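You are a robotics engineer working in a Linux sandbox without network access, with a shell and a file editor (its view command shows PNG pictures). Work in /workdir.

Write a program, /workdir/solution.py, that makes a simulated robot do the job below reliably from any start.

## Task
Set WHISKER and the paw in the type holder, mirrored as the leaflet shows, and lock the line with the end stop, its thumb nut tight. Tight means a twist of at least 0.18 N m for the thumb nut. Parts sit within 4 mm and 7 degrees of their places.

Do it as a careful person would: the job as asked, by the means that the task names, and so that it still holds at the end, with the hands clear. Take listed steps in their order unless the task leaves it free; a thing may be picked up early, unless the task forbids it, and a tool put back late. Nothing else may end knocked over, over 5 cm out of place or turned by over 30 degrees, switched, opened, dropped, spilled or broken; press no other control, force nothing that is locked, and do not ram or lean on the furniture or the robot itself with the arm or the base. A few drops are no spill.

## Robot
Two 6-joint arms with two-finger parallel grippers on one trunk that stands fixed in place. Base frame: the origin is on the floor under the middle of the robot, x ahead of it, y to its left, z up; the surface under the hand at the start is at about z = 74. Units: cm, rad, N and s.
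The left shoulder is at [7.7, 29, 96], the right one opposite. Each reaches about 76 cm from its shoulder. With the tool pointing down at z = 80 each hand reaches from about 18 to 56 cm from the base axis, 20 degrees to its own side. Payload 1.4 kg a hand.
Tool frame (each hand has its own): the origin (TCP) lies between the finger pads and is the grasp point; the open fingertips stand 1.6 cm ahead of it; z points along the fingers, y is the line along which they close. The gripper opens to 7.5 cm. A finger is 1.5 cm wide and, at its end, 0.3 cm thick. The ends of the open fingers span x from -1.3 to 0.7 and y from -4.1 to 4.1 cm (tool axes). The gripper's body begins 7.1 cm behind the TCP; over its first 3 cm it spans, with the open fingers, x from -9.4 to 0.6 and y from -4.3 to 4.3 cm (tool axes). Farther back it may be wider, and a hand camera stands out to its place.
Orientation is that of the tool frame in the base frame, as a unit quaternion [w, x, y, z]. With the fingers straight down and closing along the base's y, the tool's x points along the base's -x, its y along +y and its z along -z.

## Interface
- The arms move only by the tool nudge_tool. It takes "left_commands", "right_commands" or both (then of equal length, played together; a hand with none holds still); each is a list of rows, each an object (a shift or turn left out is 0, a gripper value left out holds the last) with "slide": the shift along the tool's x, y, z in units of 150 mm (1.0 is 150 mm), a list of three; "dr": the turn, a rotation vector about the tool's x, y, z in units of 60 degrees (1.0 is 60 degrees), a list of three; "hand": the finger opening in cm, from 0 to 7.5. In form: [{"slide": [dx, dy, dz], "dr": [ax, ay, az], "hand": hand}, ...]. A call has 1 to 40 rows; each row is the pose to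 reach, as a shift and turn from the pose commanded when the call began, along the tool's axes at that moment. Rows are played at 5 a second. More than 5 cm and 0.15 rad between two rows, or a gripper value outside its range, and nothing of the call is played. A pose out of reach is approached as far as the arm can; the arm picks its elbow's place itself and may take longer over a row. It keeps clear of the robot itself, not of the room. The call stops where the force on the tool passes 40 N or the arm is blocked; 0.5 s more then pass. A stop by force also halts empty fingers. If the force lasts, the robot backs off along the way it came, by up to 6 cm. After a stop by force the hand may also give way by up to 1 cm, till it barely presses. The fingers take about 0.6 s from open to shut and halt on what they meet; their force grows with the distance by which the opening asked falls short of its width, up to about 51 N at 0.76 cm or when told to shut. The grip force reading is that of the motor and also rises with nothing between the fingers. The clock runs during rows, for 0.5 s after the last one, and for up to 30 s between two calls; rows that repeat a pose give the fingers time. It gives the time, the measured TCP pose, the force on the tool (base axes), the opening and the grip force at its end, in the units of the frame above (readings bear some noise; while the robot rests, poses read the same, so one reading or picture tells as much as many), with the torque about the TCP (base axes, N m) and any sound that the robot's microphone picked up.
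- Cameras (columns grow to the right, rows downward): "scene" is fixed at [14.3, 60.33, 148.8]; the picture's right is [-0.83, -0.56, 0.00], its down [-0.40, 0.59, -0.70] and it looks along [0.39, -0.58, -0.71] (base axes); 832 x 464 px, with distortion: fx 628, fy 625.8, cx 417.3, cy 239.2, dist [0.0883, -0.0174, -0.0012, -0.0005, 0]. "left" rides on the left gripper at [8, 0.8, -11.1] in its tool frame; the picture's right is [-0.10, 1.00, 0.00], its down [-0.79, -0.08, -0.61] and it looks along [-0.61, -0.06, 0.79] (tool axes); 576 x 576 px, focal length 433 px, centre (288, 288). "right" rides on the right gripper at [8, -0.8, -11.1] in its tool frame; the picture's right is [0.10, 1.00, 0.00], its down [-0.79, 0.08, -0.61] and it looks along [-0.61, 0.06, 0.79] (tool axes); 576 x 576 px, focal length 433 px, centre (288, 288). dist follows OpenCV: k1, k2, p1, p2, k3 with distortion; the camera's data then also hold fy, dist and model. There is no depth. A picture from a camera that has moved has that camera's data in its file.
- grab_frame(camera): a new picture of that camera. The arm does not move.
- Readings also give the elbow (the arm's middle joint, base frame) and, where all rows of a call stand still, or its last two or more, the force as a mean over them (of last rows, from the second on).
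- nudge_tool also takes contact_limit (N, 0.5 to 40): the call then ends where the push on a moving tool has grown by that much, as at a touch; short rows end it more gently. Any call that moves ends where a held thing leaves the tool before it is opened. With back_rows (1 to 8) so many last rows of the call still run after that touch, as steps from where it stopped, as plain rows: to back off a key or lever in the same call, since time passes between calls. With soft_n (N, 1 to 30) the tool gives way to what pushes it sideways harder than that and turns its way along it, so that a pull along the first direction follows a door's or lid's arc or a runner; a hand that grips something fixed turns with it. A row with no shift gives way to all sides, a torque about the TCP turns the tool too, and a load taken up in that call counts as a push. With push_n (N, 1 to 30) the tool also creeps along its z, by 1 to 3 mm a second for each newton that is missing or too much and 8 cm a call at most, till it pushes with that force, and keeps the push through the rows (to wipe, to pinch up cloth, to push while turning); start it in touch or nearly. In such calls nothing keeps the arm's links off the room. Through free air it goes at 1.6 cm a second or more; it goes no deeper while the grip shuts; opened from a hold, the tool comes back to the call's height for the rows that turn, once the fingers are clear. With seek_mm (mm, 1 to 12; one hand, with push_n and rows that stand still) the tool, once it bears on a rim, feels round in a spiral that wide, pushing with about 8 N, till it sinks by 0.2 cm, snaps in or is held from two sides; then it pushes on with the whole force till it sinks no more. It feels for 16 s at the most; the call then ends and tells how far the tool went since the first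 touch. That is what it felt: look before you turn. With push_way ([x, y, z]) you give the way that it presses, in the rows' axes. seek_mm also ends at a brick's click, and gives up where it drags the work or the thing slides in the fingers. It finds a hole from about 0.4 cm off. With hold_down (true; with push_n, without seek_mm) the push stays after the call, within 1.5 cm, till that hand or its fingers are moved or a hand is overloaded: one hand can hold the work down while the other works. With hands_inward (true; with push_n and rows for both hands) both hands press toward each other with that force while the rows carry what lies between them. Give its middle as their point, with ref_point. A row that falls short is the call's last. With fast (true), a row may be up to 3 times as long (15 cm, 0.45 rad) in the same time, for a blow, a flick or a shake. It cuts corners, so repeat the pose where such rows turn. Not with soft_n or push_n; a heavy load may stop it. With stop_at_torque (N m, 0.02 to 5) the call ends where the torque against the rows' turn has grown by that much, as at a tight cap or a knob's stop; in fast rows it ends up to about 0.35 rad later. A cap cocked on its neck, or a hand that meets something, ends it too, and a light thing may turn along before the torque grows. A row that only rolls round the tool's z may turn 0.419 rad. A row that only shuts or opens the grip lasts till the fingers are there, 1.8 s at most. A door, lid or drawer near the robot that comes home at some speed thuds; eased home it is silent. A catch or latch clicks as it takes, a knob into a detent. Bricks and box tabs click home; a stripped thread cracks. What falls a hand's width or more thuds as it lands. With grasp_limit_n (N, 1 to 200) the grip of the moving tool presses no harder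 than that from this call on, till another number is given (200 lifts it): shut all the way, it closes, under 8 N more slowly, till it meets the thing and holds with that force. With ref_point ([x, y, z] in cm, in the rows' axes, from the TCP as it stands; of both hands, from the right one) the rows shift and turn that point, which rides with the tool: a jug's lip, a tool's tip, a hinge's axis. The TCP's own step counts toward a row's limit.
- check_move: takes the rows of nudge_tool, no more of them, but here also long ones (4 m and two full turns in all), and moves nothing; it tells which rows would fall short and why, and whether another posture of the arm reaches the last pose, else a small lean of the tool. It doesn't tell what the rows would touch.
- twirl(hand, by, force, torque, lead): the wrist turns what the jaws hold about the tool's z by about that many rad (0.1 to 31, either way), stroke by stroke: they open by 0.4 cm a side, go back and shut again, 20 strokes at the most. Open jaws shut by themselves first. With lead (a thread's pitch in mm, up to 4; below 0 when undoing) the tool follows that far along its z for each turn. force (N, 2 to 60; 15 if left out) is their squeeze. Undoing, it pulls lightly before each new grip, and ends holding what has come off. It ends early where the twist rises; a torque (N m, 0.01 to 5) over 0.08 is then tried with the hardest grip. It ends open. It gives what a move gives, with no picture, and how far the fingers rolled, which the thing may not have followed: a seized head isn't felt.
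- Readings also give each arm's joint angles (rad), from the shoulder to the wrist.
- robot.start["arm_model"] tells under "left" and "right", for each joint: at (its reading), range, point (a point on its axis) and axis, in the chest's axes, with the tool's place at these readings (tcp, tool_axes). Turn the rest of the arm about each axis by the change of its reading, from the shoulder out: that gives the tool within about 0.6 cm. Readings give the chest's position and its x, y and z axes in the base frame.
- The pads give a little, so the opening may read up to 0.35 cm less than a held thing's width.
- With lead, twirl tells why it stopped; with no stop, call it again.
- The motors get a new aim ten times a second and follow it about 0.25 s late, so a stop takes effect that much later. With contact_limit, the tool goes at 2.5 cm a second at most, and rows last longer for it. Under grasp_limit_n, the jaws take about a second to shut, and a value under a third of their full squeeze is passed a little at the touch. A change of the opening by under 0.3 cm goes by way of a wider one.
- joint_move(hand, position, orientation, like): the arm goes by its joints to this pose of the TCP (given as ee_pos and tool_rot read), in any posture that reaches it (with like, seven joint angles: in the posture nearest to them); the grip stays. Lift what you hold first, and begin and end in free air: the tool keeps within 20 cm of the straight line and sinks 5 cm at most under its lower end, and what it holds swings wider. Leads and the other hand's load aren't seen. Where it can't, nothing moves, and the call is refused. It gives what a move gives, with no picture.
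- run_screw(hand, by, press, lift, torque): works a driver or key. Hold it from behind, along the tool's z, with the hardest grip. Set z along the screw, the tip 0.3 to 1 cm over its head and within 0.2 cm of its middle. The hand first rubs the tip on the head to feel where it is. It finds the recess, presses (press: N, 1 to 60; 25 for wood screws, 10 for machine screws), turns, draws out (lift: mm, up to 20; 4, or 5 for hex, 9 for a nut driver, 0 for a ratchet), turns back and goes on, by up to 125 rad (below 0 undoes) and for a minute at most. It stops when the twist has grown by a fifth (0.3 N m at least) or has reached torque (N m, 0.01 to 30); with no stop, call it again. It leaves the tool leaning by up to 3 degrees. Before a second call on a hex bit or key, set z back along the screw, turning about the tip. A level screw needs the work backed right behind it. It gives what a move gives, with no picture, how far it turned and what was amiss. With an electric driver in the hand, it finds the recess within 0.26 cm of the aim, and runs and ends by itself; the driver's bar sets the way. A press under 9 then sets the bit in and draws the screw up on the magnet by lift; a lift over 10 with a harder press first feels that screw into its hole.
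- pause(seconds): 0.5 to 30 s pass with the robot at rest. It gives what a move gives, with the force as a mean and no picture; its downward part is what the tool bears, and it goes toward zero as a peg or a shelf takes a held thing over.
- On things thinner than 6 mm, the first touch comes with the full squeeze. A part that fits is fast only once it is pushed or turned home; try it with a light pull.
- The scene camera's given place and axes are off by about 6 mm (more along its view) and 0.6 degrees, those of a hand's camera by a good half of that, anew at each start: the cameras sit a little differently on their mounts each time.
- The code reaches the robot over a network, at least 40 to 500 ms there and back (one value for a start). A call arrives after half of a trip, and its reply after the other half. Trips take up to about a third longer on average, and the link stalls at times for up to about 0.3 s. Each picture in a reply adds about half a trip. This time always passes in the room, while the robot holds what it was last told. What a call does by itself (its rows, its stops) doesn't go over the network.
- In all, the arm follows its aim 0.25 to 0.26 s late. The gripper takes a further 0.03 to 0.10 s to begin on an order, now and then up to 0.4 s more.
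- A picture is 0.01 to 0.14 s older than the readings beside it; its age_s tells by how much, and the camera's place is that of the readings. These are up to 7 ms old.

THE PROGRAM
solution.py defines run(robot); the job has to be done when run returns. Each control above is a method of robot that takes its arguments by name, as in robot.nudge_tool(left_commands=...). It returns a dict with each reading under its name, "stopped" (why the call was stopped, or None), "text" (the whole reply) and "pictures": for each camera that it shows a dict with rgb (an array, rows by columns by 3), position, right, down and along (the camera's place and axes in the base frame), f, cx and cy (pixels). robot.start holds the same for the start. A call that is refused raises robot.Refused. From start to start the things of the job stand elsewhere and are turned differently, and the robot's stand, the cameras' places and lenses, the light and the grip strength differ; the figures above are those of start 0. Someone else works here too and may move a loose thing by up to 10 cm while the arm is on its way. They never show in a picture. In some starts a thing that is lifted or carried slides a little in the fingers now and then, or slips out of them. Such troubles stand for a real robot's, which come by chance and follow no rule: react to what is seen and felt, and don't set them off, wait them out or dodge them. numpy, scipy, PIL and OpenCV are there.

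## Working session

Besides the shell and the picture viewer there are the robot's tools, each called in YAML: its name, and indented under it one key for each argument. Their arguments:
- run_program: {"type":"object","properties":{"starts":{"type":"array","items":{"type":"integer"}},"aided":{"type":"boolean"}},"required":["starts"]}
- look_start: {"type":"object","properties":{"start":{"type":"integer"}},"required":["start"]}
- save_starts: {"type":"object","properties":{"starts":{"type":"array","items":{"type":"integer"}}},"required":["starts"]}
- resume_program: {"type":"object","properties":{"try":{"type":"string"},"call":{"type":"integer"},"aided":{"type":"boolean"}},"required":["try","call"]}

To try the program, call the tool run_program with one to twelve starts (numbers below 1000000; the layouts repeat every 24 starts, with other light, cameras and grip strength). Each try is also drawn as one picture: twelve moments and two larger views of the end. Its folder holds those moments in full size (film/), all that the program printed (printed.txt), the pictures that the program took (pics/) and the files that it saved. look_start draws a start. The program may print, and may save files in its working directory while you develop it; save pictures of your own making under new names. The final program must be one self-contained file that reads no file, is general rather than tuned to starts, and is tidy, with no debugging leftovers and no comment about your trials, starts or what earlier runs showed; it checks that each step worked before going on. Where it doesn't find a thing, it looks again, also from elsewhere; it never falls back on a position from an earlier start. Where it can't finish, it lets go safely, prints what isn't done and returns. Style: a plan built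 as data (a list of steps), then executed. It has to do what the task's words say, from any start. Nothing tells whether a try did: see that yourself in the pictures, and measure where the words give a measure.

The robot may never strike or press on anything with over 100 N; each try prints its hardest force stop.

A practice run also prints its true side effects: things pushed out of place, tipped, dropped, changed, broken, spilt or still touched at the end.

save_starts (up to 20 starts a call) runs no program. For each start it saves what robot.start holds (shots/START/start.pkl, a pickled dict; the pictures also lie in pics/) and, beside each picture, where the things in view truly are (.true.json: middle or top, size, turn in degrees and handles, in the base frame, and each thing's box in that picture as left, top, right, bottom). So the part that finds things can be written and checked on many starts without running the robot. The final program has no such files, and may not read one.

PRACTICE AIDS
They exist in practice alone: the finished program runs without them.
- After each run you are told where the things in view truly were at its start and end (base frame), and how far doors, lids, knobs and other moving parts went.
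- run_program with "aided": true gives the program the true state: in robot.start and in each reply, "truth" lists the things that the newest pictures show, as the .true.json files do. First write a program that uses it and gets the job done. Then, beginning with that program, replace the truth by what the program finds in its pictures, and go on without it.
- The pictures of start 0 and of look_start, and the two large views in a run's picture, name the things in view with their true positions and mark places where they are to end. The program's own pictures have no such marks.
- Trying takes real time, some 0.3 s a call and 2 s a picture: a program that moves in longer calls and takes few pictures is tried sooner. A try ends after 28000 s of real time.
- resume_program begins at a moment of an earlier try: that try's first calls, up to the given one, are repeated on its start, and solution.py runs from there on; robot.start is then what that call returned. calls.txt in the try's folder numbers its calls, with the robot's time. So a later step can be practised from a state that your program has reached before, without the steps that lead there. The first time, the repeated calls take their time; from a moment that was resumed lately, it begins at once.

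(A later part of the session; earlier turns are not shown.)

```bash
cd /workdir && cat src/g_plan.py src/h_hold.py
```

```text
# ---------------------------------------------------------------------------------- choosing moves

LEAD = 1.0
EASY_REACH, TRAIL = 48.0, 16.3


@dataclass(eq=False)
class Grasp:
    """A way to hold a part: the tool's pose in the part's frame, the width between the fingers, how far
    they are askew, whether the part can be set in the holder like that, how awkward it is, and the poses
    in which the part can be put down with it."""
    arm: Arm
    part: Part
    pose: np.ndarray
    width: float
    skew: float
    final: bool
    cost: float
    rests: tuple = (np.eye(4),)

    def hovering(self, pose):
        """The tool's pose when the part is raised from this pose to where it is carried."""
        return shift(z=TABLE + HOVER - self.part.floor(pose)) @ pose @ self.pose


def finger_span(pose, top):
    """How far along x a pad in this pose reaches at the least and the most below that height."""
    points = carry(pose, FINGER_POINTS[np.abs(FINGER_POINTS[:, 1]) < 1e-6])
    xs = points[points[:, 2] < top, 0]
    return xs.min(), xs.max()


def pinch(tilt, tips):
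    """The tool's pose with its fingertips at this height and the ends of its pads about the z axis."""
    pose = pointing(0, tilt)
    pose = shift(z=tips - carry(pose, FINGER_LINE)[:, 2].min()) @ pose
    return shift(-np.mean(finger_span(pose, tips + 0.65))) @ pose


def grasps(arms, part):
    """The grasps from above. On a type that is to be set, the pads stay behind its leading side. To reach
    far, the hand tilts steeply and comes askew, so that the part turns as the fingers shut."""
    tips = {"end stop": 0.75, "thumb nut": 0.6}.get(part.name, 1.15)
    skews = (0, -15, 15, -30, 30) if part.alike else (0,)
    ways = [(tilt, 0) for tilt in (0, 15, 30, -15)] + list(itertools.product((42, 50), skews))
    for quarter, (tilt, skew) in itertools.product(range(4 if part.alike else 1), ways):
        length, width = part.size[1::-1] if quarter % 2 else part.size[:2]
        final = quarter % 2 == 0 and (tilt <= 30 if part.alike else tilt == 0)
        pose = pinch(tilt * DEG, tips)
        if part.glyph is not None and final:
            low, high = finger_span(pose, RELIEF)
            pose = shift(min(0, length / 2 - 0.12 - high) if quarter == 0 else max(0, 0.12 - length / 2 - low)) @ pose
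        if abs(carry(pose, FINGER_LINE[2:4])[:, 0].mean()) < length / 2 - 0.05:
            back = max(length / 2 - 1.3, 0) * (tilt == 50)
            pose = turn(z=quarter * np.pi / 2) @ shift(-back) @ turn(z=skew * DEG) @ pose
            span = width * np.cos(skew * DEG) + length * np.sin(abs(skew) * DEG)
            cost = (tilt / 20) ** 2 + 0.3 * (tilt < 0) + abs(skew) / 8
            for arm in arms:
                yield Grasp(arm, part, pose, span, skew * DEG, final, cost)


def fallen_grasps(arms, part, pose):
    """The grasps from above on a part that has fallen and lies like this. With the two steepest ones,
    the hand can tilt over by a right angle and put it down on the next side."""
    def deep(extent):
        return max(extent / 2 - 0.4, 0.45)

    for side in CUBE:
        if side[2] @ pose[2] < 0.45 or part.alike == 0 and side[1, 2]:
            continue
        length, width, height = np.abs(side[:3, :3]) @ np.ptp(part.shape.corners, axis=0)
        rest = part.resting(side)
        ways = [(pinch(tilt * DEG, tips), 0, tilt / 20 + (tips > deep(height)), (rest,))
                for tilt in (0, 20) for tips in (deep(height), height - 0.6)]
        ways += [(turn(z=skew * DEG) @ pinch(45 * DEG, deep(height)), skew * DEG, 4 + abs(skew) / 8, (rest,))
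                 for skew in ((0, -15, 15, -30, 30) if part.alike else (0,))]
        for tilt in (49 * DEG, -41 * DEG):
            tool, sign = pinch(tilt, deep(height)), np.sign(tilt)
            ahead = length / 2 - deep(length) - (sign * carry(tool, FINGER_LINE)[:, 0]).max()
            ways.append((shift(sign * ahead) @ tool, 0, 4, (rest, part.resting(turn(y=sign * np.pi / 2) @ side))))
        for (tool, skew, cost, rests), arm in itertools.product(ways, arms):
            span = width * np.cos(skew) + length * np.sin(abs(skew))
            yield Grasp(arm, part, inverse(rest) @ tool, span, skew, False, cost, rests)


def aliases(part, pose):
    """The poses that are the same as this one for a part of that symmetry."""
    count = part.alike or 12
    return [pose @ turn(z=2 * np.pi * k / count) for k in range(count)]


def stretch(q):
    """How awkward a posture is: with a straight elbow the arm is hard to steer."""
    tight = np.maximum(0.35 - np.minimum(q - LOWEST, HIGHEST - q), 0).sum()
    return 3 * tight + 0.15 * abs(q[5]) + (max(1.05 - q[2], 0) / 0.2) ** 2


def spot_of(pose):
    """Where a pose is on the bench, as a complex number."""
    return complex(*pose[:2, 3])


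class Planner:
    """Finds out how a part gets into the holder: at once, or by way of a spot where it is gripped anew;
    and how the holder gets to where the arms reach it well."""

    def __init__(self, bench):
        self.bench = bench
        self.rng = np.random.default_rng(0)

    def effort(self, grasp, pose, things, spare):
        """How awkward the grasp is on a part in this pose, with the fingers opened by spare; inf if it won't do."""
        tool = pose @ grasp.pose
        high = grasp.arm.solve(grasp.hovering(pose), 0.09) if tool[2, 2] < -0.55 and tool[0, 3] > TRUNK_GAP - 4 else None
        if high is None or grasp.arm.solve(tool, 0.09) is None:
            return np.inf
        room = self.bench.room(tool, grasp.width + spare, things)
        return np.inf if room < 0.15 else grasp.cost + stretch(high) + 3 * max(0.8 - room, 0) + 2 * self.bench.overhang(tool)

    def takes(self, part, ways, pose):
        """The grasps that work on the part when it stands loose in this pose, as (effort, grasp, alias)."""
        holder = self.bench.holder
        if self.bench.aloft(part, pose):
            holder = shift(z=-0.6) @ holder  # the fingertips may touch the rails
        else:
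            pose = shift(z=TABLE - part.floor(pose)) @ pose
        things = [*self.bench.loose(part), (self.bench.landmark, holder)]
        options = [(self.effort(grasp, alias, things, 1.2), grasp, alias)
                   for grasp in ways for alias in aliases(part, pose)]
        return sorted((option for option in options if option[0] < np.inf), key=lambda option: option[0])

    def sets(self, part, ways, holder, things):
        """The grasps with which the part can be set in the holder, as (effort, grasp, place)."""
        places = [part.place] if part.alike else aliases(part, part.place)
        options = [(grasp.cost + max(self.effort(grasp, holder @ shift(-back) @ place, things, 1.0)
                                     for back in (-1.0, LEAD)), grasp, place)
                   for grasp in ways if grasp.final for place in places]
        return sorted((option for option in options if option[0] < np.inf), key=lambda option: option[0])

    def free_spots(self, part, course):
        """Poses in which the part could be put down on the mat, clear of all else, in random order."""
        things = self.bench.loose(part) + [(HOLDER, pose) for pose in course[::-3] + course[:1]]
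        for _ in range(1500):
            x, y = self.rng.uniform(self.bench.mat[::2] + 2, self.bench.mat[1::2] - 2)
            if all(shape.distance(carry(inverse(place), [(x, y, TABLE + 0.5)])) > 2.6 + part.size[0] / 2
                   for shape, place in things):
                yield flat(x, y, self.rng.uniform(-np.pi, np.pi))

    def route(self, part, course=None):
        """The part's next move, as (grasp, pose to take it in, where to put it, whether that is its place).
        With the holder's course given, it is a move out of its way."""
        bench, best, route = self.bench, np.inf, None
        ways = list(grasps(bench.arms, part))
        takes = self.takes(part, ways, part.pose)
        sets = self.sets(part, ways, course[-1], []) if course else self.sets(part, ways, bench.holder, bench.loose(part))
        if not takes or not sets:
            raise Setback(f"no arm can bring the {part.name} to its place")
        for (first, grasp, alias), (last, same, place) in itertools.product(takes, () if course else sets):
            if grasp is same and first + last < best:
                best, route = first + last, (grasp, alias, place, True)
        firsts = {grasp: (effort, alias) for effort, grasp, alias in takes[:8][::-1]}
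        lasts = {grasp: effort for effort, grasp, _ in sets[::-1] if effort < sets[0][0] + 2}
        least = takes[0][0] + sets[0][0] + 4
        for count, spot in enumerate(self.free_spots(part, course or [bench.holder])):
            if best < least + 0.5 + 0.04 * count:
                break
            onward = [effort + lasts[grasp] for effort, grasp, _ in self.takes(part, lasts, spot)]
            for effort, grasp, alias in self.takes(part, firsts, spot) if onward else ():
                total = firsts[grasp][0] + effort + min(onward) + 4 + 0.02 * apart(spot, part.pose)
                if total < best:
                    best, route = total, (grasp, firsts[grasp][1], alias, False)
        if route is None:
            raise Setback(f"there is no room to grip the {part.name} anew")
        print('route',part.name,'%.1f'%best,'n',count,route[0].arm.hand,'tilt %.0f'%(np.arccos(-route[0].pose[2,2])/DEG),'skew %.0f'%(route[0].skew/DEG),'q %.0f'%(np.arctan2(route[0].pose[0,1],route[0].pose[1,1])/DEG),part.pose[:2,3],route[3] or route[2][:2,3]) #D
        return route

    def righting(self, part):
        """A fallen part's next move, like that of route: upright, else onto its side, else to where that can be done."""
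        bench, best, route = self.bench, np.inf, None

        def onward(pose):
            if lean_of(pose) < 0.1:
                return min([6] + [option[0] for option in self.takes(part, finals, pose)])
            ways = [grasp for grasp in fallen_grasps(bench.arms, part, pose) if lean_of(grasp.rests[-1]) < lean_of(pose) - 1]
            return min([np.inf] + [option[0] for option in self.takes(part, ways, pose)])

        finals = [grasp for grasp in grasps(bench.arms, part) if grasp.final]
        things = [*bench.loose(part), (bench.landmark, bench.holder)]
        takes = self.takes(part, list(fallen_grasps(bench.arms, part, part.pose)), part.pose)
        for quarters in range(3):
            options = [(*take, rest) for take in takes for rest in take[1].rests if round(lean_of(rest) / (90 * DEG)) == quarters]
            for count, spot in enumerate(self.free_spots(part, [bench.holder]) if options else ()):
                if count > 500 or best < options[0][0] + 5 + 0.05 * count:
                    break
                for first, grasp, alias, rest in options[:4]:
                    total = first + self.effort(grasp, spot @ rest, things, 1.2) + 0.02 * apart(spot, part.pose)
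                    total += onward(spot @ rest) if total < best else 0
                    if total < best:
                        best, route = total, (grasp, alias, spot @ rest, False)
            if route is not None:
                print('righting',part.name,'%.1f'%best,'n',count,route[0].arm.hand,'lean %.0f -> %.0f'%(lean_of(part.pose)/DEG,lean_of(route[2])/DEG),'tilt %.0f'%(np.arccos(-(route[1]@route[0].pose)[2,2])/DEG),'skew %.0f'%(route[0].skew/DEG),part.pose[:2,3],route[2][:2,3]) #D
                return route
        raise Setback(f"no arm can stand the {part.name} up")

    def resting_spot(self, part, grasp):
        """A handy pose in which to put down a part that is held like this."""
        options = [option for spot in itertools.islice(self.free_spots(part, [self.bench.holder]), 80)
                   for option in self.takes(part, [grasp], spot @ grasp.rests[0])[:1]]
        if not options:
            raise Setback(f"there is no room to put the {part.name} down")
        return min(options, key=lambda option: option[0] + 0.05 * apart(option[2], grasp.arm.pose))[2]

    def strain(self, stud, axis):
        """By how many cm the empty places lie beyond easy reach, with the holder's stud there and its x that way."""
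        worst = 0
        for part in self.bench.missing:
            place, least = stud + (part.place[0, 3] - STUD_X) * axis, np.inf
            for arm, sign in itertools.product(self.bench.arms, (1, -1)):
                span = place - complex(*arm.shoulder[:2])
                heading = sign * axis if part.alike else span / abs(span)
                wrist = span + WRIST_TO_TCP[0] * heading
                least = np.minimum(least, np.where(np.abs(np.angle(heading / wrist)) < 1.75, np.abs(wrist), np.inf))
            worst = np.maximum(worst, least - EASY_REACH)
        return worst

    def course(self):
        """If the holder lies too far: the arm that is to tow it by its stud, its poses on the way and the
        parts that stand there. It trails behind like a cart."""
        bench, rng = self.bench, np.random.default_rng(0)
        start, axes = spot_of(bench.holder @ shift(STUD_X)), [np.full(6000, np.exp(1j * yaw_of(bench.holder)))]
        strain = self.strain(start, axes[0][0])
        if strain < 2.5:
            return None
        end, bend = rng.normal(size=(2, 6000, 2)) @ [1, 1j] * rng.uniform(3, 16, 6000)
        t = np.linspace(0, 1, 25)[:, None]
        studs = start + t * end + t * (1 - t) * bend
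        for step in np.diff(studs, axis=0):
            axes.append(axes[-1] * np.exp(-1j * (step / axes[-1]).imag / TRAIL))
        axes = np.array(axes)
        middles = studs - STUD_X * axes
        blocked = {}
        for part in bench.missing:
            if part.pose is not None:
                local = (spot_of(part.pose) - middles) / axes
                gap = np.maximum(np.abs(local.real) - 9.7, np.abs(local.imag) - 3.4)
                blocked[part] = gap.min(0) < np.minimum(2.0 + part.size[0] / 2, gap[0] - 0.3)
        corners = middles + axes * np.array([9.7 + 3.4j, 9.7 - 3.4j, -9.7 + 3.4j, -9.7 - 3.4j])[:, None, None]
        x0, x1, y0, y1 = bench.mat
        off_mat = np.max([x0 - corners.real, corners.real - x1, y0 - corners.imag, corners.imag - y1], axis=(0, 1))
        spans = np.array([np.abs(studs - complex(*arm.shoulder[:2])).max(0) for arm in bench.arms])
        left = self.strain(studs[-1], axes[-1])
        cost = (0.12 * np.abs(np.diff(studs, axis=0)).sum(0) + 2.2 * sum(blocked.values()) + 3 * left
                + 10 * np.maximum(off_mat.max(0) - np.maximum(off_mat[0], 1), 0) + 2 * np.maximum(spans.min(0) - 61, 0))
        k = cost.argmin()
        if left[k] > strain - 1.5:
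            return None
        poses = [flat(middle.real, middle.imag, np.angle(axis)) for middle, axis in zip(middles[:, k], axes[:, k])]
        print('course strain %.1f -> %.1f cost %.1f'%(strain,left[k],cost[k]),np.round(studs[[0,12,-1],k],1),'yaw %.0f %.0f'%(yaw_of(poses[0])/DEG,yaw_of(poses[-1])/DEG),'span %.0f'%spans[:,k].min(),[p.name for p in blocked if blocked[p][k]]) #D
        return bench.arms[spans[:, k].argmin()], poses, [part for part in blocked if blocked[part][k]]


# ---------------------------------------------------------------------------------- handling a part

class Hold:
    """A part in a hand, from when it is picked up until it is let go."""

    def __init__(self, bench, part, grasp):
        self.bench, self.part, self.grasp, self.arm = bench, part, grasp, grasp.arm
        self.held = self.holder = self.place = None

    @property
    def gripping(self):
        return self.held is not None and self.arm.opening > 0.7

    @property
    def on_stud(self):
        """Whether the part in the hand has the stud in its hole."""
        if self.holder is None or self.part.glyph is not None:
            return False
        off = offset(inverse(self.holder.pose) @ self.pose, self.place)
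        return np.hypot(*off[:2]) < 0.6 and off[2] < STUD_TOP - self.place[2, 3] - 0.3

    @property
    def tips(self):
        """How far the fingertips are above the part's underside."""
        return carry(inverse(self.held.pose), FINGER_LINE)[:, 2].min()

    @property
    def pose(self):
        return self.arm.pose @ self.held.pose

    def find(self, radius, known=True):
        """Take a picture and find the loose part near where it is thought to be. Unless it is known to
        stand there, see that it is that part and which way it faces."""
        part, view = self.part, self.arm.look()
        others = [(self.bench.landmark, self.bench.holder)] if self.bench.from_holder(part.pose[:3, 3]) < 1 else []
        yaws = [0] if part.alike == 0 or known else np.arange(-15, 16, 5) * DEG
        guess = view.scan(part.shape, [part.pose @ turn(z=yaw) for yaw in yaws], around(radius))
        flips = [0, np.pi] if part.alike == 1 and not known else [0]
        fit = max((fit_part(view, part, guess @ turn(z=yaw), others, 0.15 + 0.15 * radius, known) for yaw in flips),
                  key=lambda fit: fit.support)
        d=to_vector(inverse(part.pose)@fit.pose); print('  near',part.name,'%.2f %.2f'%(fit.support,fit.shown),d[:3],'%.1f'%(d[5]/DEG),'z %.2f'%fit.pose[2,3]) #D
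        if fit.support < 0.6 or fit.shown < 0.3:
            part.lose(part.pose)
            self.bench.take_stock([view])
            raise Setback(f"the {part.name} isn't where it was")
        turned = np.linalg.norm(offset(fit.pose, part.pose)[3:])
        part.pose = settled(fit.pose)
        if turned > 0.5:
            raise Setback(f"the {part.name} faces another way")

    def take(self):
        """Come down on the part and grip it."""
        arm, part, grasp = self.arm, self.part, self.grasp
        arm.ease(shift(z=1.9) @ part.pose @ grasp.pose, grasp.width + 2.4, pace=1.0)
        self.find(0.5)
        for slack in np.linspace(0.15, 0.42, 10) * (1 if grasp.final else 1.4):
            arm.ease(part.pose @ grasp.pose, grasp.width + 1.2)
            miss = (inverse(arm.pose) @ part.pose @ grasp.pose)[:3, 3] * [1, 0, 1]
            print('  down',(arm.pose - part.pose @ grasp.pose)[:3, 3],'q2 %.2f'%arm.joints[2]) #D
            if np.abs(arm.pose - part.pose @ grasp.pose)[:3, 3].max() < slack:
                break
        else:
            raise Setback(f"the hand doesn't come to rest at the {part.name}")
        arm.grip(0, 20)
        if not (min(part.size[:2]) if grasp.skew else grasp.width) - 0.45 < arm.opening < grasp.width + 0.25:
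            raise Setback(f"the fingers missed the {part.name}")
        held = shift(*miss) @ inverse(grasp.pose)
        if grasp.skew:
            view = arm.look()
            up, middle = part.pose[2, :3], shift(*part.shape.middle)
            fits = [view.fit(part.shape, arm.pose @ held @ middle @ turn(*share * grasp.skew * up) @ inverse(middle),
                             np.r_[0.3 - 0.1 * up ** 2, 0.02 + 0.08 * up ** 2], reach=18) for share in np.linspace(0, 1, 4)]
            print('  skew',arm.opening,[round(f.support,2) for f in fits]) #D
            held = inverse(arm.pose) @ max(fits, key=lambda fit: fit.support).pose
        self.held, self.holder = Fit(held, cov=np.diag(self.play()) ** 2), None

    def pick(self):
        arm, part = self.arm, self.part
        aloft = self.bench.aloft(part, part.pose)
        self.bench.travel(arm, self.grasp.hovering(part.pose), OPEN)
        self.find(0.9 if aloft else 2.0, aloft or part.fallen)
        self.take()
        arm.ease(arm.above(1.5), pace=0.6)
        arm.move(arm.above(HOVER - 1.5))
        self.see_part(arm.look())
        print('  ',self.dbg) #D

    def play(self):
        """How far the part may lie off in the fingers: it can slide on the pads and turn about their normal."""
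        across = np.abs(self.grasp.pose[:3, 1])
        return np.r_[0.25 - 0.2 * across, 0.008 + 0.04 * across] * [1, 1, 1, 1, 1, 1 if self.part.alike else 0.01]

    def see_part(self, view, others=()):
        """Check how the part lies between the fingers."""
        shape, tool = self.part.shape, view.pose @ inverse(self.arm.eye)
        fit = view.fit(shape, tool @ self.held.pose, self.play(), others, reach=14)
        if fit.support < 0.7:
            wide = view.fit(shape, tool @ self.held.pose, self.play() * [2, 2, 2, 4, 4, 4], others, reach=28)
            wide = view.fit(shape, wide.pose, self.play(), others)
            fit = wide if wide.support > fit.support + 0.08 else fit
        d=to_vector(inverse(tool@self.held.pose)@fit.pose); self.dbg='hold %.2f %.2f %s %.1f'%(fit.support,fit.shown,d[:3],np.linalg.norm(d[3:])/DEG) #D
        if fit.support < 0.5 or not self.gripping:
            print(self.dbg,self.arm.opening) #D
            raise Setback(f"the {self.part.name} isn't in the hand as it should be")
        fit.pose = inverse(tool) @ fit.pose
        self.held = self.held.follow(fit, shape, self.play() / 10)

    def see_holder(self, drift=0.03):
        """Take a picture of the part over the holder. Gives its shift and turn from its place."""
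        bench, view = self.bench, self.arm.look()
        self.see_part(view, [(bench.landmark, self.holder.pose)] if self.holder else [])
        others = [(self.part.shape, self.pose)]
        fit = self.holder and fit_holder(view, self.holder.pose, bench.landmark, others, 0.25 + drift)
        d=to_vector(inverse(self.holder.pose)@fit.pose) if fit else np.zeros(6) #D
        if fit and fit.sure and fit.merit > self.holder.merit - 0.15:
            self.holder = self.holder.follow(fit, HOLDER, [drift, drift, 0.03, 0.004, 0.004, drift / 7])
        else:
            if fit: print('   refit %.2f %.2f'%(fit.support,fit.marks)) #D
            self.holder = bench.spot_holder(view, others)
        if self.holder is None:
            raise Setback("the holder isn't where it was")
        off = offset(inverse(self.holder.pose) @ self.pose, self.place)
        print('  ',self.dbg,'| holder %.2f %.1f'%(self.holder.support,self.holder.marks),d[:3],'| at',off[:3],(off[3:]/DEG).round(1),TRUE(self.part,off)) #D
        return off

    def over(self, x, y, z):
        """The tool's pose that has the part so far from its place, along the holder's axes."""
        holder = self.bench.holder if self.holder is None else self.holder.pose
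        return holder @ shift(x, y, z) @ self.place @ inverse(self.held.pose)

    def approach(self, place):
        """Bring the part over its place, following the holder if it was moved."""
        self.place = place
        if self.part.glyph is not None and self.tips < 0.7:
            raise Setback(f"the {self.part.name} is gripped too low to go between the rails")
        for _ in range(3):
            self.holder = None
            self.bench.travel(self.arm, self.over(0, 0, HOVER - place[2, 3]))
            if np.hypot(*self.see_holder()[:2]) < 2.5:
                return
        raise Setback(f"the {self.part.name} doesn't get over its place")

    def line_up(self, goal, slack):
        for _ in range(4):
            self.arm.ease(self.over(*goal), pace=0.8)
            off = self.see_holder()
            if np.all(np.abs(off[:3] - goal) < slack) and np.abs(off[3:]).max() < 1.5 * DEG:
                return

    def circle(self, x, y, z):
        """Press the part on what it rests on and lead it round in a widening spiral, for it to drop in."""
        spiral = np.linspace(0.1, 0.55, 60) * np.exp(np.linspace(0, 7j * np.pi, 60))
        self.arm.glide([self.arm.reach(self.over(x + w.real, y + w.imag, z)) for w in spiral])

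    def enter(self, x, rim, slack):
        """Line the part up over this rim and bring it past it. While it rests on the rim, steer it over,
        then feel for the opening; if that fails, begin again a little to each side."""
        height = rim - self.place[2, 3]
        for aside in (0, -0.25, 0.25):
            goal = aim = np.array([x + aside, 0])
            self.line_up([*goal, height + 0.7], slack)
            for count in range(4):
                if count == 3:
                    aim = goal
                    self.circle(*aim, height - 0.85)
                self.arm.ease(self.over(*aim, height - 0.85), pace=0.25, free=False)
                off = self.see_holder(0.08)
                miss = off[:2] - goal
                if off[2] < height - 0.42:
                    if np.all(np.abs(off[:2] - [x, 0]) < np.add(slack[:2], 0.45)):
                        return
                    break
                aim = aim - np.clip(1.3 * miss, -0.25, 0.25)
            self.arm.ease(self.arm.above(height + 0.8 - off[2]), free=False)
        raise Setback(f"the {self.part.name} doesn't go in")

    def seat(self, x, height=0.0):
        """Lower the part at x till it rests at this height or the fingertips rest on the rails."""
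        height = max(height, RAIL_TOP - self.place[2, 3] - self.tips)
        for depth in (0.2, 0.7, 1.2):
            self.arm.ease(self.over(x, 0, height - depth), pace=0.25, free=False)
            if self.see_holder(0.1)[2] < height + 0.3:
                return
        raise Setback(f"the {self.part.name} sticks on its way down")

    def push(self, beyond):
        """Slide the type along the channel, aiming so far beyond its place."""
        self.arm.ease(self.over(beyond, 0, -0.1), pace=0.25, free=False)
        self.see_holder(0.2)

    def let_go(self):
        arm = self.arm
        self.part.pose = settled(self.pose)
        arm.loosen(1.0)
        self.held = None
        arm.relax()
        arm.ease(arm.above(1.8), pace=0.6)
        arm.move(arm.above(3.5), OPEN)

    def put(self, spot, look=True):
        """Put the part down on the mat."""
        arm = self.arm
        self.bench.travel(arm, shift(z=HOVER) @ spot @ inverse(self.held.pose))
        if look:
            self.see_part(arm.look())
        goal = spot @ inverse(self.held.pose)
        arm.ease(shift(z=1.3) @ goal, pace=1.0)
        for depth in (0.6, 1.2, 1.8):
            arm.ease(shift(z=-depth) @ goal, pace=0.3, free=False)
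            print('  put',depth,(arm.pose-goal)[:3,3]) #D
            if arm.pose[2, 3] > goal[2, 3] - depth + 0.3:
                break
        arm.ease(arm.pose, free=False)
        self.let_go()
        self.find(1.0)

    def check_set(self, height=0.0):
        """Check that the part that was let go stands in the holder at this height. Gives the gap before it."""
        bench, part = self.bench, self.part
        left = inverse(self.holder.pose) @ part.pose
        bench.calibration.loosen_holder(0.3, 0.03, self.holder.pose)
        view = self.arm.look()
        holder = bench.spot_holder(view, [(part.shape, part.pose)])
        if holder is None:
            holder = bench.find_holder()
            view = bench.last_view
        place = shift(z=height) @ self.place
        guesses = [shift(left[0, 3] - place[0, 3] + x) @ place for x in (0, -0.3, 0.3, -0.6)]
        fit = bench.measure(view, holder, part, guesses)
        other = bench.measure(view, holder, part, [left])
        fit = other if other.support > fit.support + 0.15 else fit
        off = offset(inverse(holder.pose) @ fit.pose, place)
        print('  SET',part.name,'%.2f %.2f'%(fit.support,holder.support),off[:3],off[3:]/DEG,TRUE(part,off+[0,0,height,0,0,0])) #D
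        if fit.support < 0.42:
            part.lose(part.pose)
            raise Setback(f"the {part.name} doesn't show where it was let go")
        part.pose = levelled(fit.pose, fit.pose[2, 3])
        if np.abs(off[1:3]).max() > 0.35 or np.abs(off[3:]).max() > 6 * DEG:
            raise Setback(f"the {part.name} doesn't stand in its place")
        return -off[0]
```

```bash
cd /workdir && cat src/i_tow.py src/j_nut.py src/k_job.py
```

```text
# ---------------------------------------------------------------------------------- towing the holder

def tow(bench, arm, course):
    """Pinch the holder's stud and draw it through these poses."""
    studs = np.array([carry(pose, [STUD_X, 0, 0]) for pose in course])
    way = np.r_[0, np.cumsum(np.linalg.norm(np.diff(studs, axis=0), axis=1))]
    studs = np.array([np.interp(np.linspace(0, way[-1], int(way[-1] / 0.7) + 2), way, c) for c in studs.T]).T

    def tool(stud, tilt):
        return flat(*stud[:2], arm.bearing(stud), stud[2]) @ pinch(tilt * DEG, 3.0)

    def effort(tilt):
        postures = [arm.solve(tool(stud, tilt)) for stud in [studs[0] + [0, 0, 4], *studs[::3], studs[-1] + [0, 0, 6]]]
        return np.inf if any(q is None for q in postures) else (tilt / 25) ** 2 + max(map(stretch, postures))

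    tilt = min((0, 15, 25, 35, 42), key=effort)
    bench.travel(arm, shift(z=4) @ tool(studs[0], tilt), OPEN)
    for height in (1.6, 0):
        holder = bench.spot_holder(arm.look())
        if holder is None or apart(holder.pose, course[0]) > 1.5:
            raise Setback("the holder isn't where it was")
        studs += carry(holder.pose, [STUD_X, 0, 0]) - studs[0]
        arm.ease(shift(z=height) @ tool(studs[0], tilt), 3.0, pace=0.8)
    arm.grip(0, 12)
    print('  tow tilt',tilt,'opening',arm.opening,(arm.pose-tool(studs[0],tilt))[:3,3]) #D
    if abs(arm.opening - 0.55) > 0.3:
        raise Setback("the fingers missed the holder's stud")
    bench.calibration.loosen_holder(5, 0.5, course[-1])
    if not arm.glide([arm.reach(tool(stud, tilt)) for stud in studs[1:]]):
        raise Setback("the holder's stud slipped from the fingers")
    aim = studs[-1]
    for _ in range(2):
        aim = aim + np.clip(tool(studs[-1], tilt)[:3, 3] - arm.pose[:3, 3], -1.5, 1.5) * [1, 1, 0]
        arm.glide([arm.reach(tool(aim, tilt))])
    print('  towed',arm.opening,(arm.pose-tool(studs[-1],tilt))[:3,3]) #D
    arm.ease(arm.pose, free=False)
    arm.loosen(0.5)
    arm.ease(arm.above(2))
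    arm.move(arm.above(3))
    arm.grip(OPEN)
    bench.find_holder()
    print('  holder off plan',to_vector(inverse(course[-1])@bench.holder)[[0,1,5]]) #D


# ---------------------------------------------------------------------------------- turning the nut

ROLL = 1.85
TWIST_AIM, TWIST_LEAST = 0.34, 0.27


class NutTurner:
    """Runs the nut down its stud with a light grip, and turns it the last bit and tightens it
    with the hardest one, pressing the holder down so that it doesn't turn along."""

    def __init__(self, bench, part):
        self.bench, self.part = bench, part
        self.turned, self.tight = 0.0, False
        self.arm = self.nut = self.home = self.rolls = None

    def tool(self, roll, up=0.0):
        x, y, z = self.nut
        return flat(x, y, self.arm.bearing(self.nut) + roll, z + up) @ shift(z=0.75 + TIP) @ pointing(0, 0)

    def path(self, rolls, up=0.0):
        return [self.arm.reach(self.tool(roll, up)) for roll in rolls]

    def begin(self):
        """Bring the nearer hand over the nut and find the longest stroke that it can make there."""
        bench = self.bench
        holder = bench.find_holder()
        self.home = self.nut = (holder.pose @ bench.fitted[self.part])[:3, 3]
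        self.arm = bench.nearest_arm(self.nut)
        rolls = np.linspace(ROLL, -ROLL, 26)
        labels, count = ndimage.label([self.arm.solve(self.tool(roll, 3), 0.12) is not None for roll in rolls])
        if count == 0:
            raise Setback("no arm can turn the thumb nut")
        self.rolls = rolls[labels == np.bincount(labels[labels > 0]).argmax()]
        bench.travel(self.arm, self.tool(self.rolls[0], 3.5), OPEN)
        self.see()
        self.home = self.nut
        self.arm.ease(self.tool(self.rolls[0], 2), 4.6, pace=0.8)

    def see(self):
        view = self.arm.look()
        fit = fit_part(view, self.part, view.scan(self.part.shape, [shift(*self.nut)], around(1.5)), known=True)
        print('  nut %.2f'%fit.support,fit.pose[:3,3]-self.nut,fit.pose[:3,3]-self.home,TRUTH('thumb nut','type holder')) #D
        if fit.support < 0.55:
            raise Setback("the thumb nut isn't where it was")
        self.nut = fit.pose[:3, 3]

    def grip(self, force):
        self.arm.grip(0, force)
        if abs(self.arm.opening - self.part.size[0]) > 0.3:
            raise Setback("the fingers missed the thumb nut")

    def spin(self):
        """One light stroke; gives its last roll. It draws the holder back, which creeps under the strokes."""
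        self.grip(12)
        self.nut = self.nut + np.clip(self.home - self.nut, -0.4, 0.4) * [1, 1, 0]
        if self.arm.glide(self.path(self.rolls)):
            self.nut = np.r_[self.arm.pose[:2, 3], self.nut[2]]
        return self.rolls[-1]

    def tighten(self):
        """One short stroke with the hardest grip, step by step till the nut is tight; gives its last roll."""
        arm, firm = self.arm, 0
        self.grip(200)
        arm.glide([arm.pressing(arm.reach(self.tool(self.rolls[0])), force) for force in (4, 8, 12)])
        for roll in self.rolls[1:14]:
            arm.glide([arm.pressing(arm.reach(self.tool(roll)), 12)])
            twist = STIFFNESS[5] * abs(arm.aim[5] - arm.joints[5])
            print('    twist %.2f'%twist,arm.reading[arm.hand+'_wrist_torque'],arm.reading[arm.hand+'_wrist_force'],arm.opening) #D
            firm += twist > TWIST_LEAST
            self.tight = twist > TWIST_AIM or firm == 3
            if self.tight or arm.reading["stopped"]:
                break
        arm.relax()
        return roll

    def screw_home(self):
        self.begin()
        arm, whole = self.arm, 2 * np.pi * THREAD / PITCH
        while self.turned < whole + 8 * np.pi:
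            self.see()
            arm.ease(self.tool(self.rolls[0]))
            roll = self.spin() if self.turned + np.ptp(self.rolls) < whole else self.tighten()
            self.turned += self.rolls[0] - roll
            height = 0 if self.tight else THREAD * max(1 - self.turned / whole, 0)
            self.bench.fitted[self.part] = shift(z=height) @ self.part.place
            arm.grip(4.6)
            if self.tight:
                arm.move(arm.above(5))
                return
            back = np.linspace(roll, self.rolls[0], int(4 * (self.rolls[0] - roll)) + 2)
            arm.glide(self.path(back[:1], 1) + self.path(back, 2), vigour=1.6)
        self.turned -= 4 * np.pi
        raise Setback("the thumb nut doesn't get tight")


# ---------------------------------------------------------------------------------- the job

TRIES = 9


class Job:
    """The steps of the job, and how to get back to a safe state when one goes wrong."""

    def __init__(self, robot):
        self.bench = Bench(robot)
        self.planner = Planner(self.bench)
        self.turner = NutTurner(self.bench, self.bench.parts["thumb nut"])
        self.hold = None
        self.done = set() #D

    def survey(self):
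        if self.bench.mat is None:
            self.bench.get_to_know()
        for part in self.bench.missing:
            self.bench.search(part)

    def move(self, part, course=None):
        """Pick the part up and bring it over its place (True), or else put it down where it is handier."""
        grasp, part.pose, goal, final = self.planner.righting(part) if part.fallen else self.planner.route(part, course)
        self.hold = Hold(self.bench, part, grasp)
        self.hold.pick()
        if final:
            self.hold.approach(goal)
        else:
            self.hold.put(goal)
        return final

    def fetch(self, name, height=0.0):
        """Bring the holder within easy reach, and the part over its place in it. None if it stands there."""
        bench, part = self.bench, self.bench.parts[name]
        for _ in range(12):
            SNAP(self,'fetch '+name) #D
            for other in bench.missing:
                bench.search(other)
            fallen = [other for other in bench.missing if other.fallen]
            if fallen:
                self.move(fallen[0])
                continue
            aloft = bench.aloft(part, part.pose)
            if aloft and bench.in_place([part], height):
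                bench.fitted[part] = shift(z=height) @ part.place
                return None
            plan = None if aloft else self.planner.course()
            if plan is None:
                if self.move(part):
                    return self.hold
            elif plan[2]:
                self.move(plan[2][0], plan[1])
            else:
                tow(bench, *plan[:2])
        raise Setback(f"the {name} couldn't be brought to its place")

    def set_type(self, name):
        """Lower the type into the channel a little behind the line, and slide it up to it."""
        fitted = self.bench.fitted
        hold = self.fetch(name)
        if hold is None:
            return
        start = min([0] + [(place - part.place)[0, 3] for part, place in fitted.items()]) - LEAD
        hold.line_up([start, 0, 3.0], 0.35)
        hold.enter(start, RAIL_TOP, [0.25, 0.12, 0.3])
        hold.seat(start)
        for beyond in (0.7, 1.3, 1.9):
            if hold.held is None:
                hold.take()
                hold.see_holder()
            hold.push(beyond + 0.08 * len(fitted))
            hold.let_go()
            gap = max(hold.check_set(), 0)
            if gap < (0.2 if name == "paw" else 0.4):
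                break
        if gap > (0.4 if name == "paw" else 1.0):
            raise Setback(f"the {name} doesn't close up to the line")
        fitted[hold.part] = shift(-gap) @ hold.part.place
        for part, place in fitted.items():
            place[0, 3] = max(place[0, 3], part.place[0, 3] - gap)

    def set_on_stud(self, name, height):
        hold = self.fetch(name, height)
        if hold is None:
            return
        hold.line_up([0, 0, STUD_TOP + 1.7 - hold.place[2, 3]], 0.35)
        hold.enter(0, STUD_TOP, [0.2, 0.2, 0.3])
        hold.seat(0, height)
        hold.let_go()
        if abs(hold.check_set(height)) > 0.35:
            raise Setback(f"the {name} isn't on the stud")
        self.bench.fitted[hold.part] = shift(z=height) @ hold.part.place

    def tighten(self):
        self.turner.screw_home()

    def inspect(self):
        bench = self.bench
        bench.active.grip(OPEN)
        right = bench.in_place(bench.parts.values())
        for part in bench.parts.values():
            if part not in right:
                raise Setback(f"the {part.name} doesn't show in its place")

    def empty_hand(self):
        """Raise the working hand clear, and put down what it holds."""
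        bench, hold, arm = self.bench, self.hold, self.bench.active
        if arm is None:
            return
        if hold is not None and hold.held is not None:
            hold.part.lose(hold.pose)
            if not hold.gripping or hold.on_stud:
                hold.held = None
        arm.relax()
        if hold is None or not hold.gripping:
            arm.loosen(0.8)
        for _ in range(2):
            if arm.pose[2, 3] < TABLE + HOVER + 1.5:
                arm.move(arm.above(TABLE + HOVER + 3 - arm.pose[2, 3]))
        arm.anchor()
        if hold is not None and hold.gripping:
            bench.find_holder(arm)
            hold.put(self.planner.resting_spot(hold.part, hold.grasp), look=False)
        else:
            self.hold = None
            arm.grip(OPEN)
            if bench.mat is not None:
                bench.find_holder()

    def attempt(self, step):
        """Do a step of the plan, starting afresh after each setback. False if it can't be done."""
        what, action, *details = step
        if what in self.done: return True #D
        failed = False
        for _ in range(TRIES):
            SNAP(self,what) #D
            try:
                if failed:
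                    self.empty_hand()
                action(self, *details)
                self.done.add(what) #D
                return True
            except Exception as trouble:
                print(f"{what}: {trouble}")
                TROUBLE(trouble) #D
                failed = True
        return False

    def leave(self, failed):
        """Take the hands away, empty."""
        for action in [self.empty_hand] * 2 * failed + [lambda arm=arm: self.bench.park(arm) for arm in self.bench.arms]:
            try:
                action()
            except Exception as trouble:
                print(f"leaving the bench: {trouble}")


PLAN = [("look the bench over", Job.survey),
        *[(f"set the {name} type", Job.set_type, name) for name in FACES],
        ("set the end stop over the stud", Job.set_on_stud, "end stop", 0.0),
        ("put the thumb nut on the stud", Job.set_on_stud, "thumb nut", THREAD),
        ("tighten the thumb nut", Job.tighten),
        ("check the line", Job.inspect)]


def run(robot):
    job = Job(robot)
    undone = list(itertools.dropwhile(job.attempt, PLAN))
    job.leave(bool(undone))
    for what, *_ in undone:
        print("not done:", what)
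    if not undone:
        print("done: the line is set and locked")
```

```bash
cd /workdir && sed -n 8,48p src/f_bench.py; cut -c1-220 runs/038_start48/out.txt | grep -v '^  down' | head -150
```

```text
class Bench:
    """What is known of the work place, and the moves and looks that keep it up to date."""

    def __init__(self, robot):
        self.calibration = Calibration()
        self.arms = [Arm(robot, hand, self.calibration) for hand in HANDS]
        self.parts = make_parts()
        self.fitted = {}
        self.mat = None
        self.active = self.last_view = None

    @property
    def holder(self):
        return self.calibration.holder

    @property
    def area(self):
        return self.mat + [-5, 5.5, -9, 9]

    @property
    def landmark(self):
        """The shape of the holder with the parts that are in it."""
        shape = HOLDER
        for part, place in self.fitted.items():
            shape = shape.joined(part.shape, place)
        return shape

    @property
    def missing(self):
        """The parts that are not in the holder yet."""
        return [part for part in self.parts.values() if part not in self.fitted]

    def aloft(self, part, pose):
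        """Whether a part in this pose lies on the holder or against it, rather than flat on the bench."""
        high = part.floor(pose) > TABLE + 0.7 or np.abs(pose[2, :3]).max() < 0.99
        return high and self.from_holder(carry(pose, part.shape.middle)) < 1

    def loose(self, but=None):
        return [(part.shape, part.pose) for part in self.missing if part.pose is not None and part is not but]

vote -0.69 mat [ 30.25  63.5  -13.25  32.5 ] missing []
topple thumb nut 11.816436276815278
  near thumb nut 0.85 1.00 [-0.19  0.81  0.18] 0.0 z 74.18
  near thumb nut 0.81 1.00 [ 0.36 -0.07 -0.1 ] 0.0 z 74.08
   hold 0.84 0.67 [-0.39 -0.01 -0.11] 4.5
  put 0.6 [ 0.08  0.23 -0.04]
  near thumb nut 0.67 1.00 [-0.3  -0.38  0.3 ] -0.0 z 75.05
EXP thumb nut no topple
@ 48
DROPPED {'name': 'thumb nut', 'centre': [38.6, 8.1, 75.4], 'size': [2.7, 2.7, 1.6], 'yaw': 88.0, 'tilt': 90, 'foot_top_z': [73.8, 77.0]}
@ 59
   fallen [('0.58', 90), ('0.58', 90), ('0.57', 90), ('0.57', 90), ('0.23', 90)]
   fallen [('0.64', 87), ('0.64', 87), ('0.63', 87), ('0.62', 87), ('0.62', 87)]
  study thumb nut [37.55  8.95 74.  ] 3 0.64 ('lean 87', array([37.45,  8.82, 75.44]))
   truth {'name': 'thumb nut', 'centre': [38.6, 8.1, 75.4], 'size': [2.7, 2.7, 1.6], 'yaw': 88.0, 'tilt': 90, 'foot_top_z': [73.8, 77.0]}
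righting thumb nut 8.6 n 7 right lean 87 -> 0 tilt 47 skew 0 [38.25  8.8 ] [34.71  5.73]
  near thumb nut 0.95 1.00 [ 0.05  0.49 -0.18] -0.0 z 75.35
  near thumb nut 0.91 1.00 [-0.19 -0.14 -0.07] -0.0 z 75.54
   hold 0.90 0.81 [ 0.07  0.01 -0.02] 2.1
  put 0.6 [ 0.06  0.15 -0.03]
  near thumb nut 1.00 1.00 [-0.09 -0.07  0.2 ] 0.0 z 74.20
   truth {'name': 'thumb nut', 'centre': [36.1, 5.9, 74.8], 'size': [2.7, 2.7, 1.6], 'yaw': -46.0, 'tilt': 0, 'foot_top_z': [74.0, 75.6]}
topple end stop 9.248725154888339
  near end stop 0.99 1.00 [-0.23  0.13  0.09] 0.6 z 74.09
   !! 96 None ["right hand out of reach, approached as far as the arm can: row 2 (row 2: the arm would meet the robot's body; short by 0.4 cm and 0.017 rad)", "right joints allow a turn about the tool's z of: [1.92, 0.0]
EXP end stop the right arm fell short of a pose
@ 96
DROPPED {'name': 'end stop', 'centre': [33.7, 0.1, 74.7], 'size': [4.2, 1.8, 1.4], 'yaw': -111.0, 'tilt': 0, 'foot_top_z': [74.0, 75.4]}
@ 104
   truth {'name': 'end stop', 'centre': [33.7, 0.1, 74.7], 'size': [4.2, 1.8, 1.4], 'yaw': -111.0, 'tilt': 0, 'foot_top_z': [74.0, 75.4]}
  near I 0.83 1.00 [-0.2  -0.45  0.49] -1.2 z 74.49
  near I 0.79 1.00 [-0.14  0.13  0.24] 0.2 z 74.73
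   hold 0.94 0.60 [ 0.34  0.01 -0.01] 2.3
DROPPED {'name': 'brass i type', 'centre': [60.5, 9.5, 74.9], 'size': [1.1, 1.8, 2.3], 'yaw': -163.0, 'tilt': 90, 'foot_top_z': [74.0, 75.8]}
@ 118
  on holder I 0.26 [ 7.11 -2.85  2.22 -0.   -0.01 -1.61]
   fallen [('0.90', 90), ('0.90', 90), ('0.68', 90), ('0.68', 90), ('0.65', 180)]
  study I [58.85 11.05 74.  ] 3 0.90 ('lean 90', array([59.45, 10.2 , 75.14]))
   truth {'name': 'brass i type', 'centre': [60.5, 9.5, 74.9], 'size': [1.1, 1.8, 2.3], 'yaw': -163.0, 'tilt': 90, 'foot_top_z': [74.0, 75.8]}
righting I 13.9 n 83 left lean 90 -> 90 tilt 45 skew 0 [59.09 11.29] [37.69 12.44]
  near I 0.53 1.00 [ 0.22 -0.17  1.42] -0.1 z 75.06
recover I: the I isn't where it was
SETBACK
@ 134
   fallen [('0.89', 90), ('0.88', 90), ('0.69', 90), ('0.68', 90), ('0.62', 180)]
  study I [59.15 10.75 74.  ] 3 0.89 ('lean 90', array([59.39, 10.23, 75.19]))
   truth {'name': 'brass i type', 'centre': [60.5, 9.5, 74.9], 'size': [1.1, 1.8, 2.3], 'yaw': -163.0, 'tilt': 90, 'foot_top_z': [74.0, 75.8]}
righting I 13.8 n 94 left lean 90 -> 90 tilt 45 skew 0 [59.04 11.32] [34.82 14.52]
  near I 0.62 1.00 [ 0.36 -0.2   1.73] 0.1 z 75.08
  near I 0.69 1.00 [-0.2  -0.09 -0.25] 0.6 z 75.17
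   hold 0.80 0.44 [ 0.02 -0.36 -1.14] 9.3
  put 0.6 [ 0.76 -0.45  0.37]
  near I 0.87 1.00 [ 0.15  0.   -0.85] -0.2 z 75.31
   truth {'name': 'brass i type', 'centre': [37.4, 13.0, 74.9], 'size': [1.1, 1.8, 2.3], 'yaw': -166.0, 'tilt': 90, 'foot_top_z': [74.0, 75.8]}
righting I 10.7 n 42 right lean 90 -> 0 tilt 49 skew 0 [35.59 14.74] [41.27 13.03]
  near I 0.90 1.00 [-0.3  -0.34 -0.11] 0.0 z 75.23
  near I 0.86 1.00 [ 0.01 -0.05  0.13] 0.2 z 75.28
   hold 0.93 0.55 [ 0.01 -0.15  0.11] 2.1
  put 0.6 [0.15 0.36 0.95]
  near I 0.43 1.00 [-0.53 -1.03  0.22] 4.0 z 75.33
recover I: the I isn't where it was
SETBACK
@ 195
   fallen [('0.88', 90), ('0.87', 90), ('0.70', 180), ('0.68', 180), ('0.67', 90)]
  study I [42.95 14.2  74.  ] 3 0.88 ('lean 90', array([43.29, 13.9 , 75.15]))
   truth {'name': 'brass i type', 'centre': [44.6, 13.1, 74.9], 'size': [1.1, 1.8, 2.3], 'yaw': -95.0, 'tilt': 90, 'foot_top_z': [74.0, 75.8]}
righting I 5.3 n 5 left lean 90 -> 90 tilt 0 skew 0 [42.15 14.01] [42.39 18.09]
  near I 0.74 1.00 [0.06 0.61 0.18] -0.3 z 75.49
  near I 0.85 1.00 [-0.29  0.33  0.03] 1.0 z 75.83
   hold 0.83 0.31 [ 0.01 -0.04  0.12] 0.6
  put 0.6 [ 0.07 -0.06  0.77]
  near I 0.88 1.00 [-0.13 -0.04 -0.13] 0.2 z 75.72
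   truth {'name': 'brass i type', 'centre': [43.9, 16.2, 74.9], 'size': [1.1, 1.8, 2.3], 'yaw': -175.0, 'tilt': 90, 'foot_top_z': [74.0, 75.8]}
righting I 11.1 n 32 right lean 90 -> 0 tilt 49 skew 0 [42.35 18.07] [36.64 -7.73]
  near I 0.94 1.00 [0.24 0.29 0.07] 0.1 z 75.18
  near I 0.92 1.00 [-0.05  0.08  0.16] -0.0 z 75.26
   hold 0.92 0.56 [-0.01 -0.13 -0.05] 3.5
  put 0.6 [0.48 0.32 0.7 ]
  near I 0.97 1.00 [ 0.    0.3  -1.01] 1.0 z 73.83
   truth {'name': 'brass i type', 'centre': [38.3, -7.5, 75.1], 'size': [1.1, 1.8, 2.3], 'yaw': -116.0, 'tilt': 0, 'foot_top_z': [74.0, 76.3]}
  near W 0.87 1.00 [-0.31  0.07  0.54] -0.4 z 74.54
  near W 0.92 1.00 [-0.19  0.06  0.03] 0.3 z 74.57
   hold 0.90 0.57 [ 0.02 -0.02  0.21] 1.9
DROPPED {'name': 'brass w type', 'centre': [49.4, 22.2, 74.9], 'size': [2.2, 1.8, 2.3], 'yaw': 157.0, 'tilt': 90, 'foot_top_z': [74.0, 75.8]}
@ 273
   fallen [('0.89', 90), ('0.71', 90), ('0.70', 90), ('0.66', 90), ('0.65', 90)]
  study W [48.05 23.05 74.  ] 3 0.89 ('lean 90', array([47.87, 22.99, 75.53]))
   truth {'name': 'brass w type', 'centre': [49.4, 22.2, 74.9], 'size': [2.2, 1.8, 2.3], 'yaw': 157.0, 'tilt': 90, 'foot_top_z': [74.0, 75.8]}
righting W 9.2 n 3 left lean 90 -> 0 tilt 49 skew 0 [48.3  24.06] [45.44 21.88]
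  near W 0.98 1.00 [-0.38 -0.74  0.04] -0.2 z 75.63
  near W 0.96 1.00 [ 0.05 -0.16 -0.15] -0.7 z 75.79
   hold 0.90 0.70 [-0.02  0.27  0.02] 7.1
  put 0.6 [0.31 0.16 0.68]
  near W 0.98 1.00 [-0.16 -0.06  0.08] -0.5 z 74.89
   truth {'name': 'brass w type', 'centre': [47.1, 21.3, 75.1], 'size': [2.2, 1.8, 2.3], 'yaw': -29.0, 'tilt': 0, 'foot_top_z': [74.0, 76.3]}
  near S 0.88 1.00 [-0.36  0.22 -0.09] 0.7 z 73.91
  near S 0.93 1.00 [-0.05  0.04  0.02] 0.6 z 73.93
   hold 0.93 0.56 [-0.01  0.01  0.11] 0.7
DROPPED {'name': 'brass s type', 'centre': [62.8, 11.2, 74.7], 'size': [1.4, 1.8, 2.3], 'yaw': 44.0, 'tilt': 90, 'foot_top_z': [74.0, 75.4]}
@ 318
  on holder S 0.02 [ 2.69  0.02  1.83 -0.    0.    0.  ]
   fallen [('0.85', 90), ('0.85', 90), ('0.68', 90), ('0.68', 90), ('0.55', 90)]
  study S [60.65 12.85 74.  ] 3 0.85 ('lean 90', array([61.57, 11.96, 75.05]))
   truth {'name': 'brass s type', 'centre': [62.8, 11.2, 74.7], 'size': [1.4, 1.8, 2.3], 'yaw': 44.0, 'tilt': 90, 'foot_top_z': [74.0, 75.4]}
righting S 9.9 n 17 left lean 90 -> 0 tilt 49 skew 0 [62.12 10.95] [33.09 30.45]
  near S 0.52 1.00 [ 0.16 -0.25 -1.97] -0.0 z 74.84
recover S: the S isn't where it was
SETBACK
@ 335
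   fallen [('0.81', 90), ('0.81', 90), ('0.65', 90), ('0.60', 90), ('0.50', 90)]
  study S [61.4  11.95 74.  ] 3 0.81 ('lean 90', array([61.6 , 11.83, 75.12]))
   truth {'name': 'brass s type', 'centre': [62.8, 11.2, 74.7], 'size': [1.4, 1.8, 2.3], 'yaw': 44.0, 'tilt': 90, 'foot_top_z': [74.0, 75.4]}
righting S 9.9 n 11 left lean 90 -> 0 tilt 49 skew 0 [62.13 10.81] [32.39 26.34]
  near S 0.57 1.00 [-0.17 -0.11 -1.31] 0.1 z 74.86
recover S: the S isn't where it was
SETBACK
@ 358
   fallen [('0.82', 90), ('0.82', 90), ('0.63', 90), ('0.60', 90), ('0.52', 90)]
  study S [61.25 11.8  74.  ] 3 0.82 ('lean 90', array([61.59, 11.84, 75.13]))
   truth {'name': 'brass s type', 'centre': [62.8, 11.2, 74.7], 'size': [1.4, 1.8, 2.3], 'yaw': 44.0, 'tilt': 90, 'foot_top_z': [74.0, 75.4]}
righting S 11.1 n 49 left lean 90 -> 0 tilt 49 skew 0 [62.12 10.82] [39.53 -0.78]
  near S 0.48 1.00 [ 0.19 -0.09 -1.21] 0.2 z 74.87
recover S: the S isn't where it was
SETBACK
@ 381
   fallen [('0.83', 90), ('0.82', 90), ('0.61', 90), ('0.60', 90), ('0.53', 90)]
  study S [61.4 11.8 74. ] 3 0.83 ('lean 90', array([61.56, 11.83, 75.16]))
   truth {'name': 'brass s type', 'centre': [62.8, 11.2, 74.7], 'size': [1.4, 1.8, 2.3], 'yaw': 44.0, 'tilt': 90, 'foot_top_z': [74.0, 75.4]}
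righting S 9.8 n 16 left lean 90 -> 0 tilt 49 skew 0 [62.1  10.81] [32.84 11.56]
  near S 0.48 1.00 [ 0.16 -0.09 -1.26] 0.2 z 74.85
recover S: the S isn't where it was
SETBACK
@ 404
   fallen [('0.82', 90), ('0.81', 90), ('0.59', 90), ('0.59', 90), ('0.52', 90)]
  study S [61.25 11.95 74.  ] 3 0.82 ('lean 90', array([61.59, 11.84, 75.11]))
   truth {'name': 'brass s type', 'centre': [62.8, 11.2, 74.7], 'size': [1.4, 1.8, 2.3], 'yaw': 44.0, 'tilt': 90, 'foot_top_z': [74.0, 75.4]}
righting S 11.5 n 32 left lean 90 -> 0 tilt 49 skew 0 [62.12 10.82] [38.04 20.88]
  near S 0.55 1.00 [ 0.14  0.05 -1.15] 0.1 z 74.83
recover S: the S isn't where it was
SETBACK
@ 427
   fallen [('0.85', 90), ('0.85', 90), ('0.66', 90), ('0.63', 90), ('0.50', 90)]
  study S [61.4  11.95 74.  ] 3 0.85 ('lean 90', array([61.52, 11.83, 75.13]))
   truth {'name': 'brass s type', 'centre': [62.8, 11.2, 74.7], 'size': [1.4, 1.8, 2.3], 'yaw': 44.0, 'tilt': 90, 'foot_top_z': [74.0, 75.4]}
righting S 10.9 n 16 left lean 90 -> 0 tilt 49 skew 0 [62.07 10.82] [33.67 24.91]
  near S 0.45 1.00 [-0.14  0.05 -1.55] 0.0 z 74.82
recover S: the S isn't where it was
SETBACK
@ 450
   fallen [('0.82', 90), ('0.82', 90), ('0.62', 90), ('0.62', 90), ('0.47', 90)]
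```

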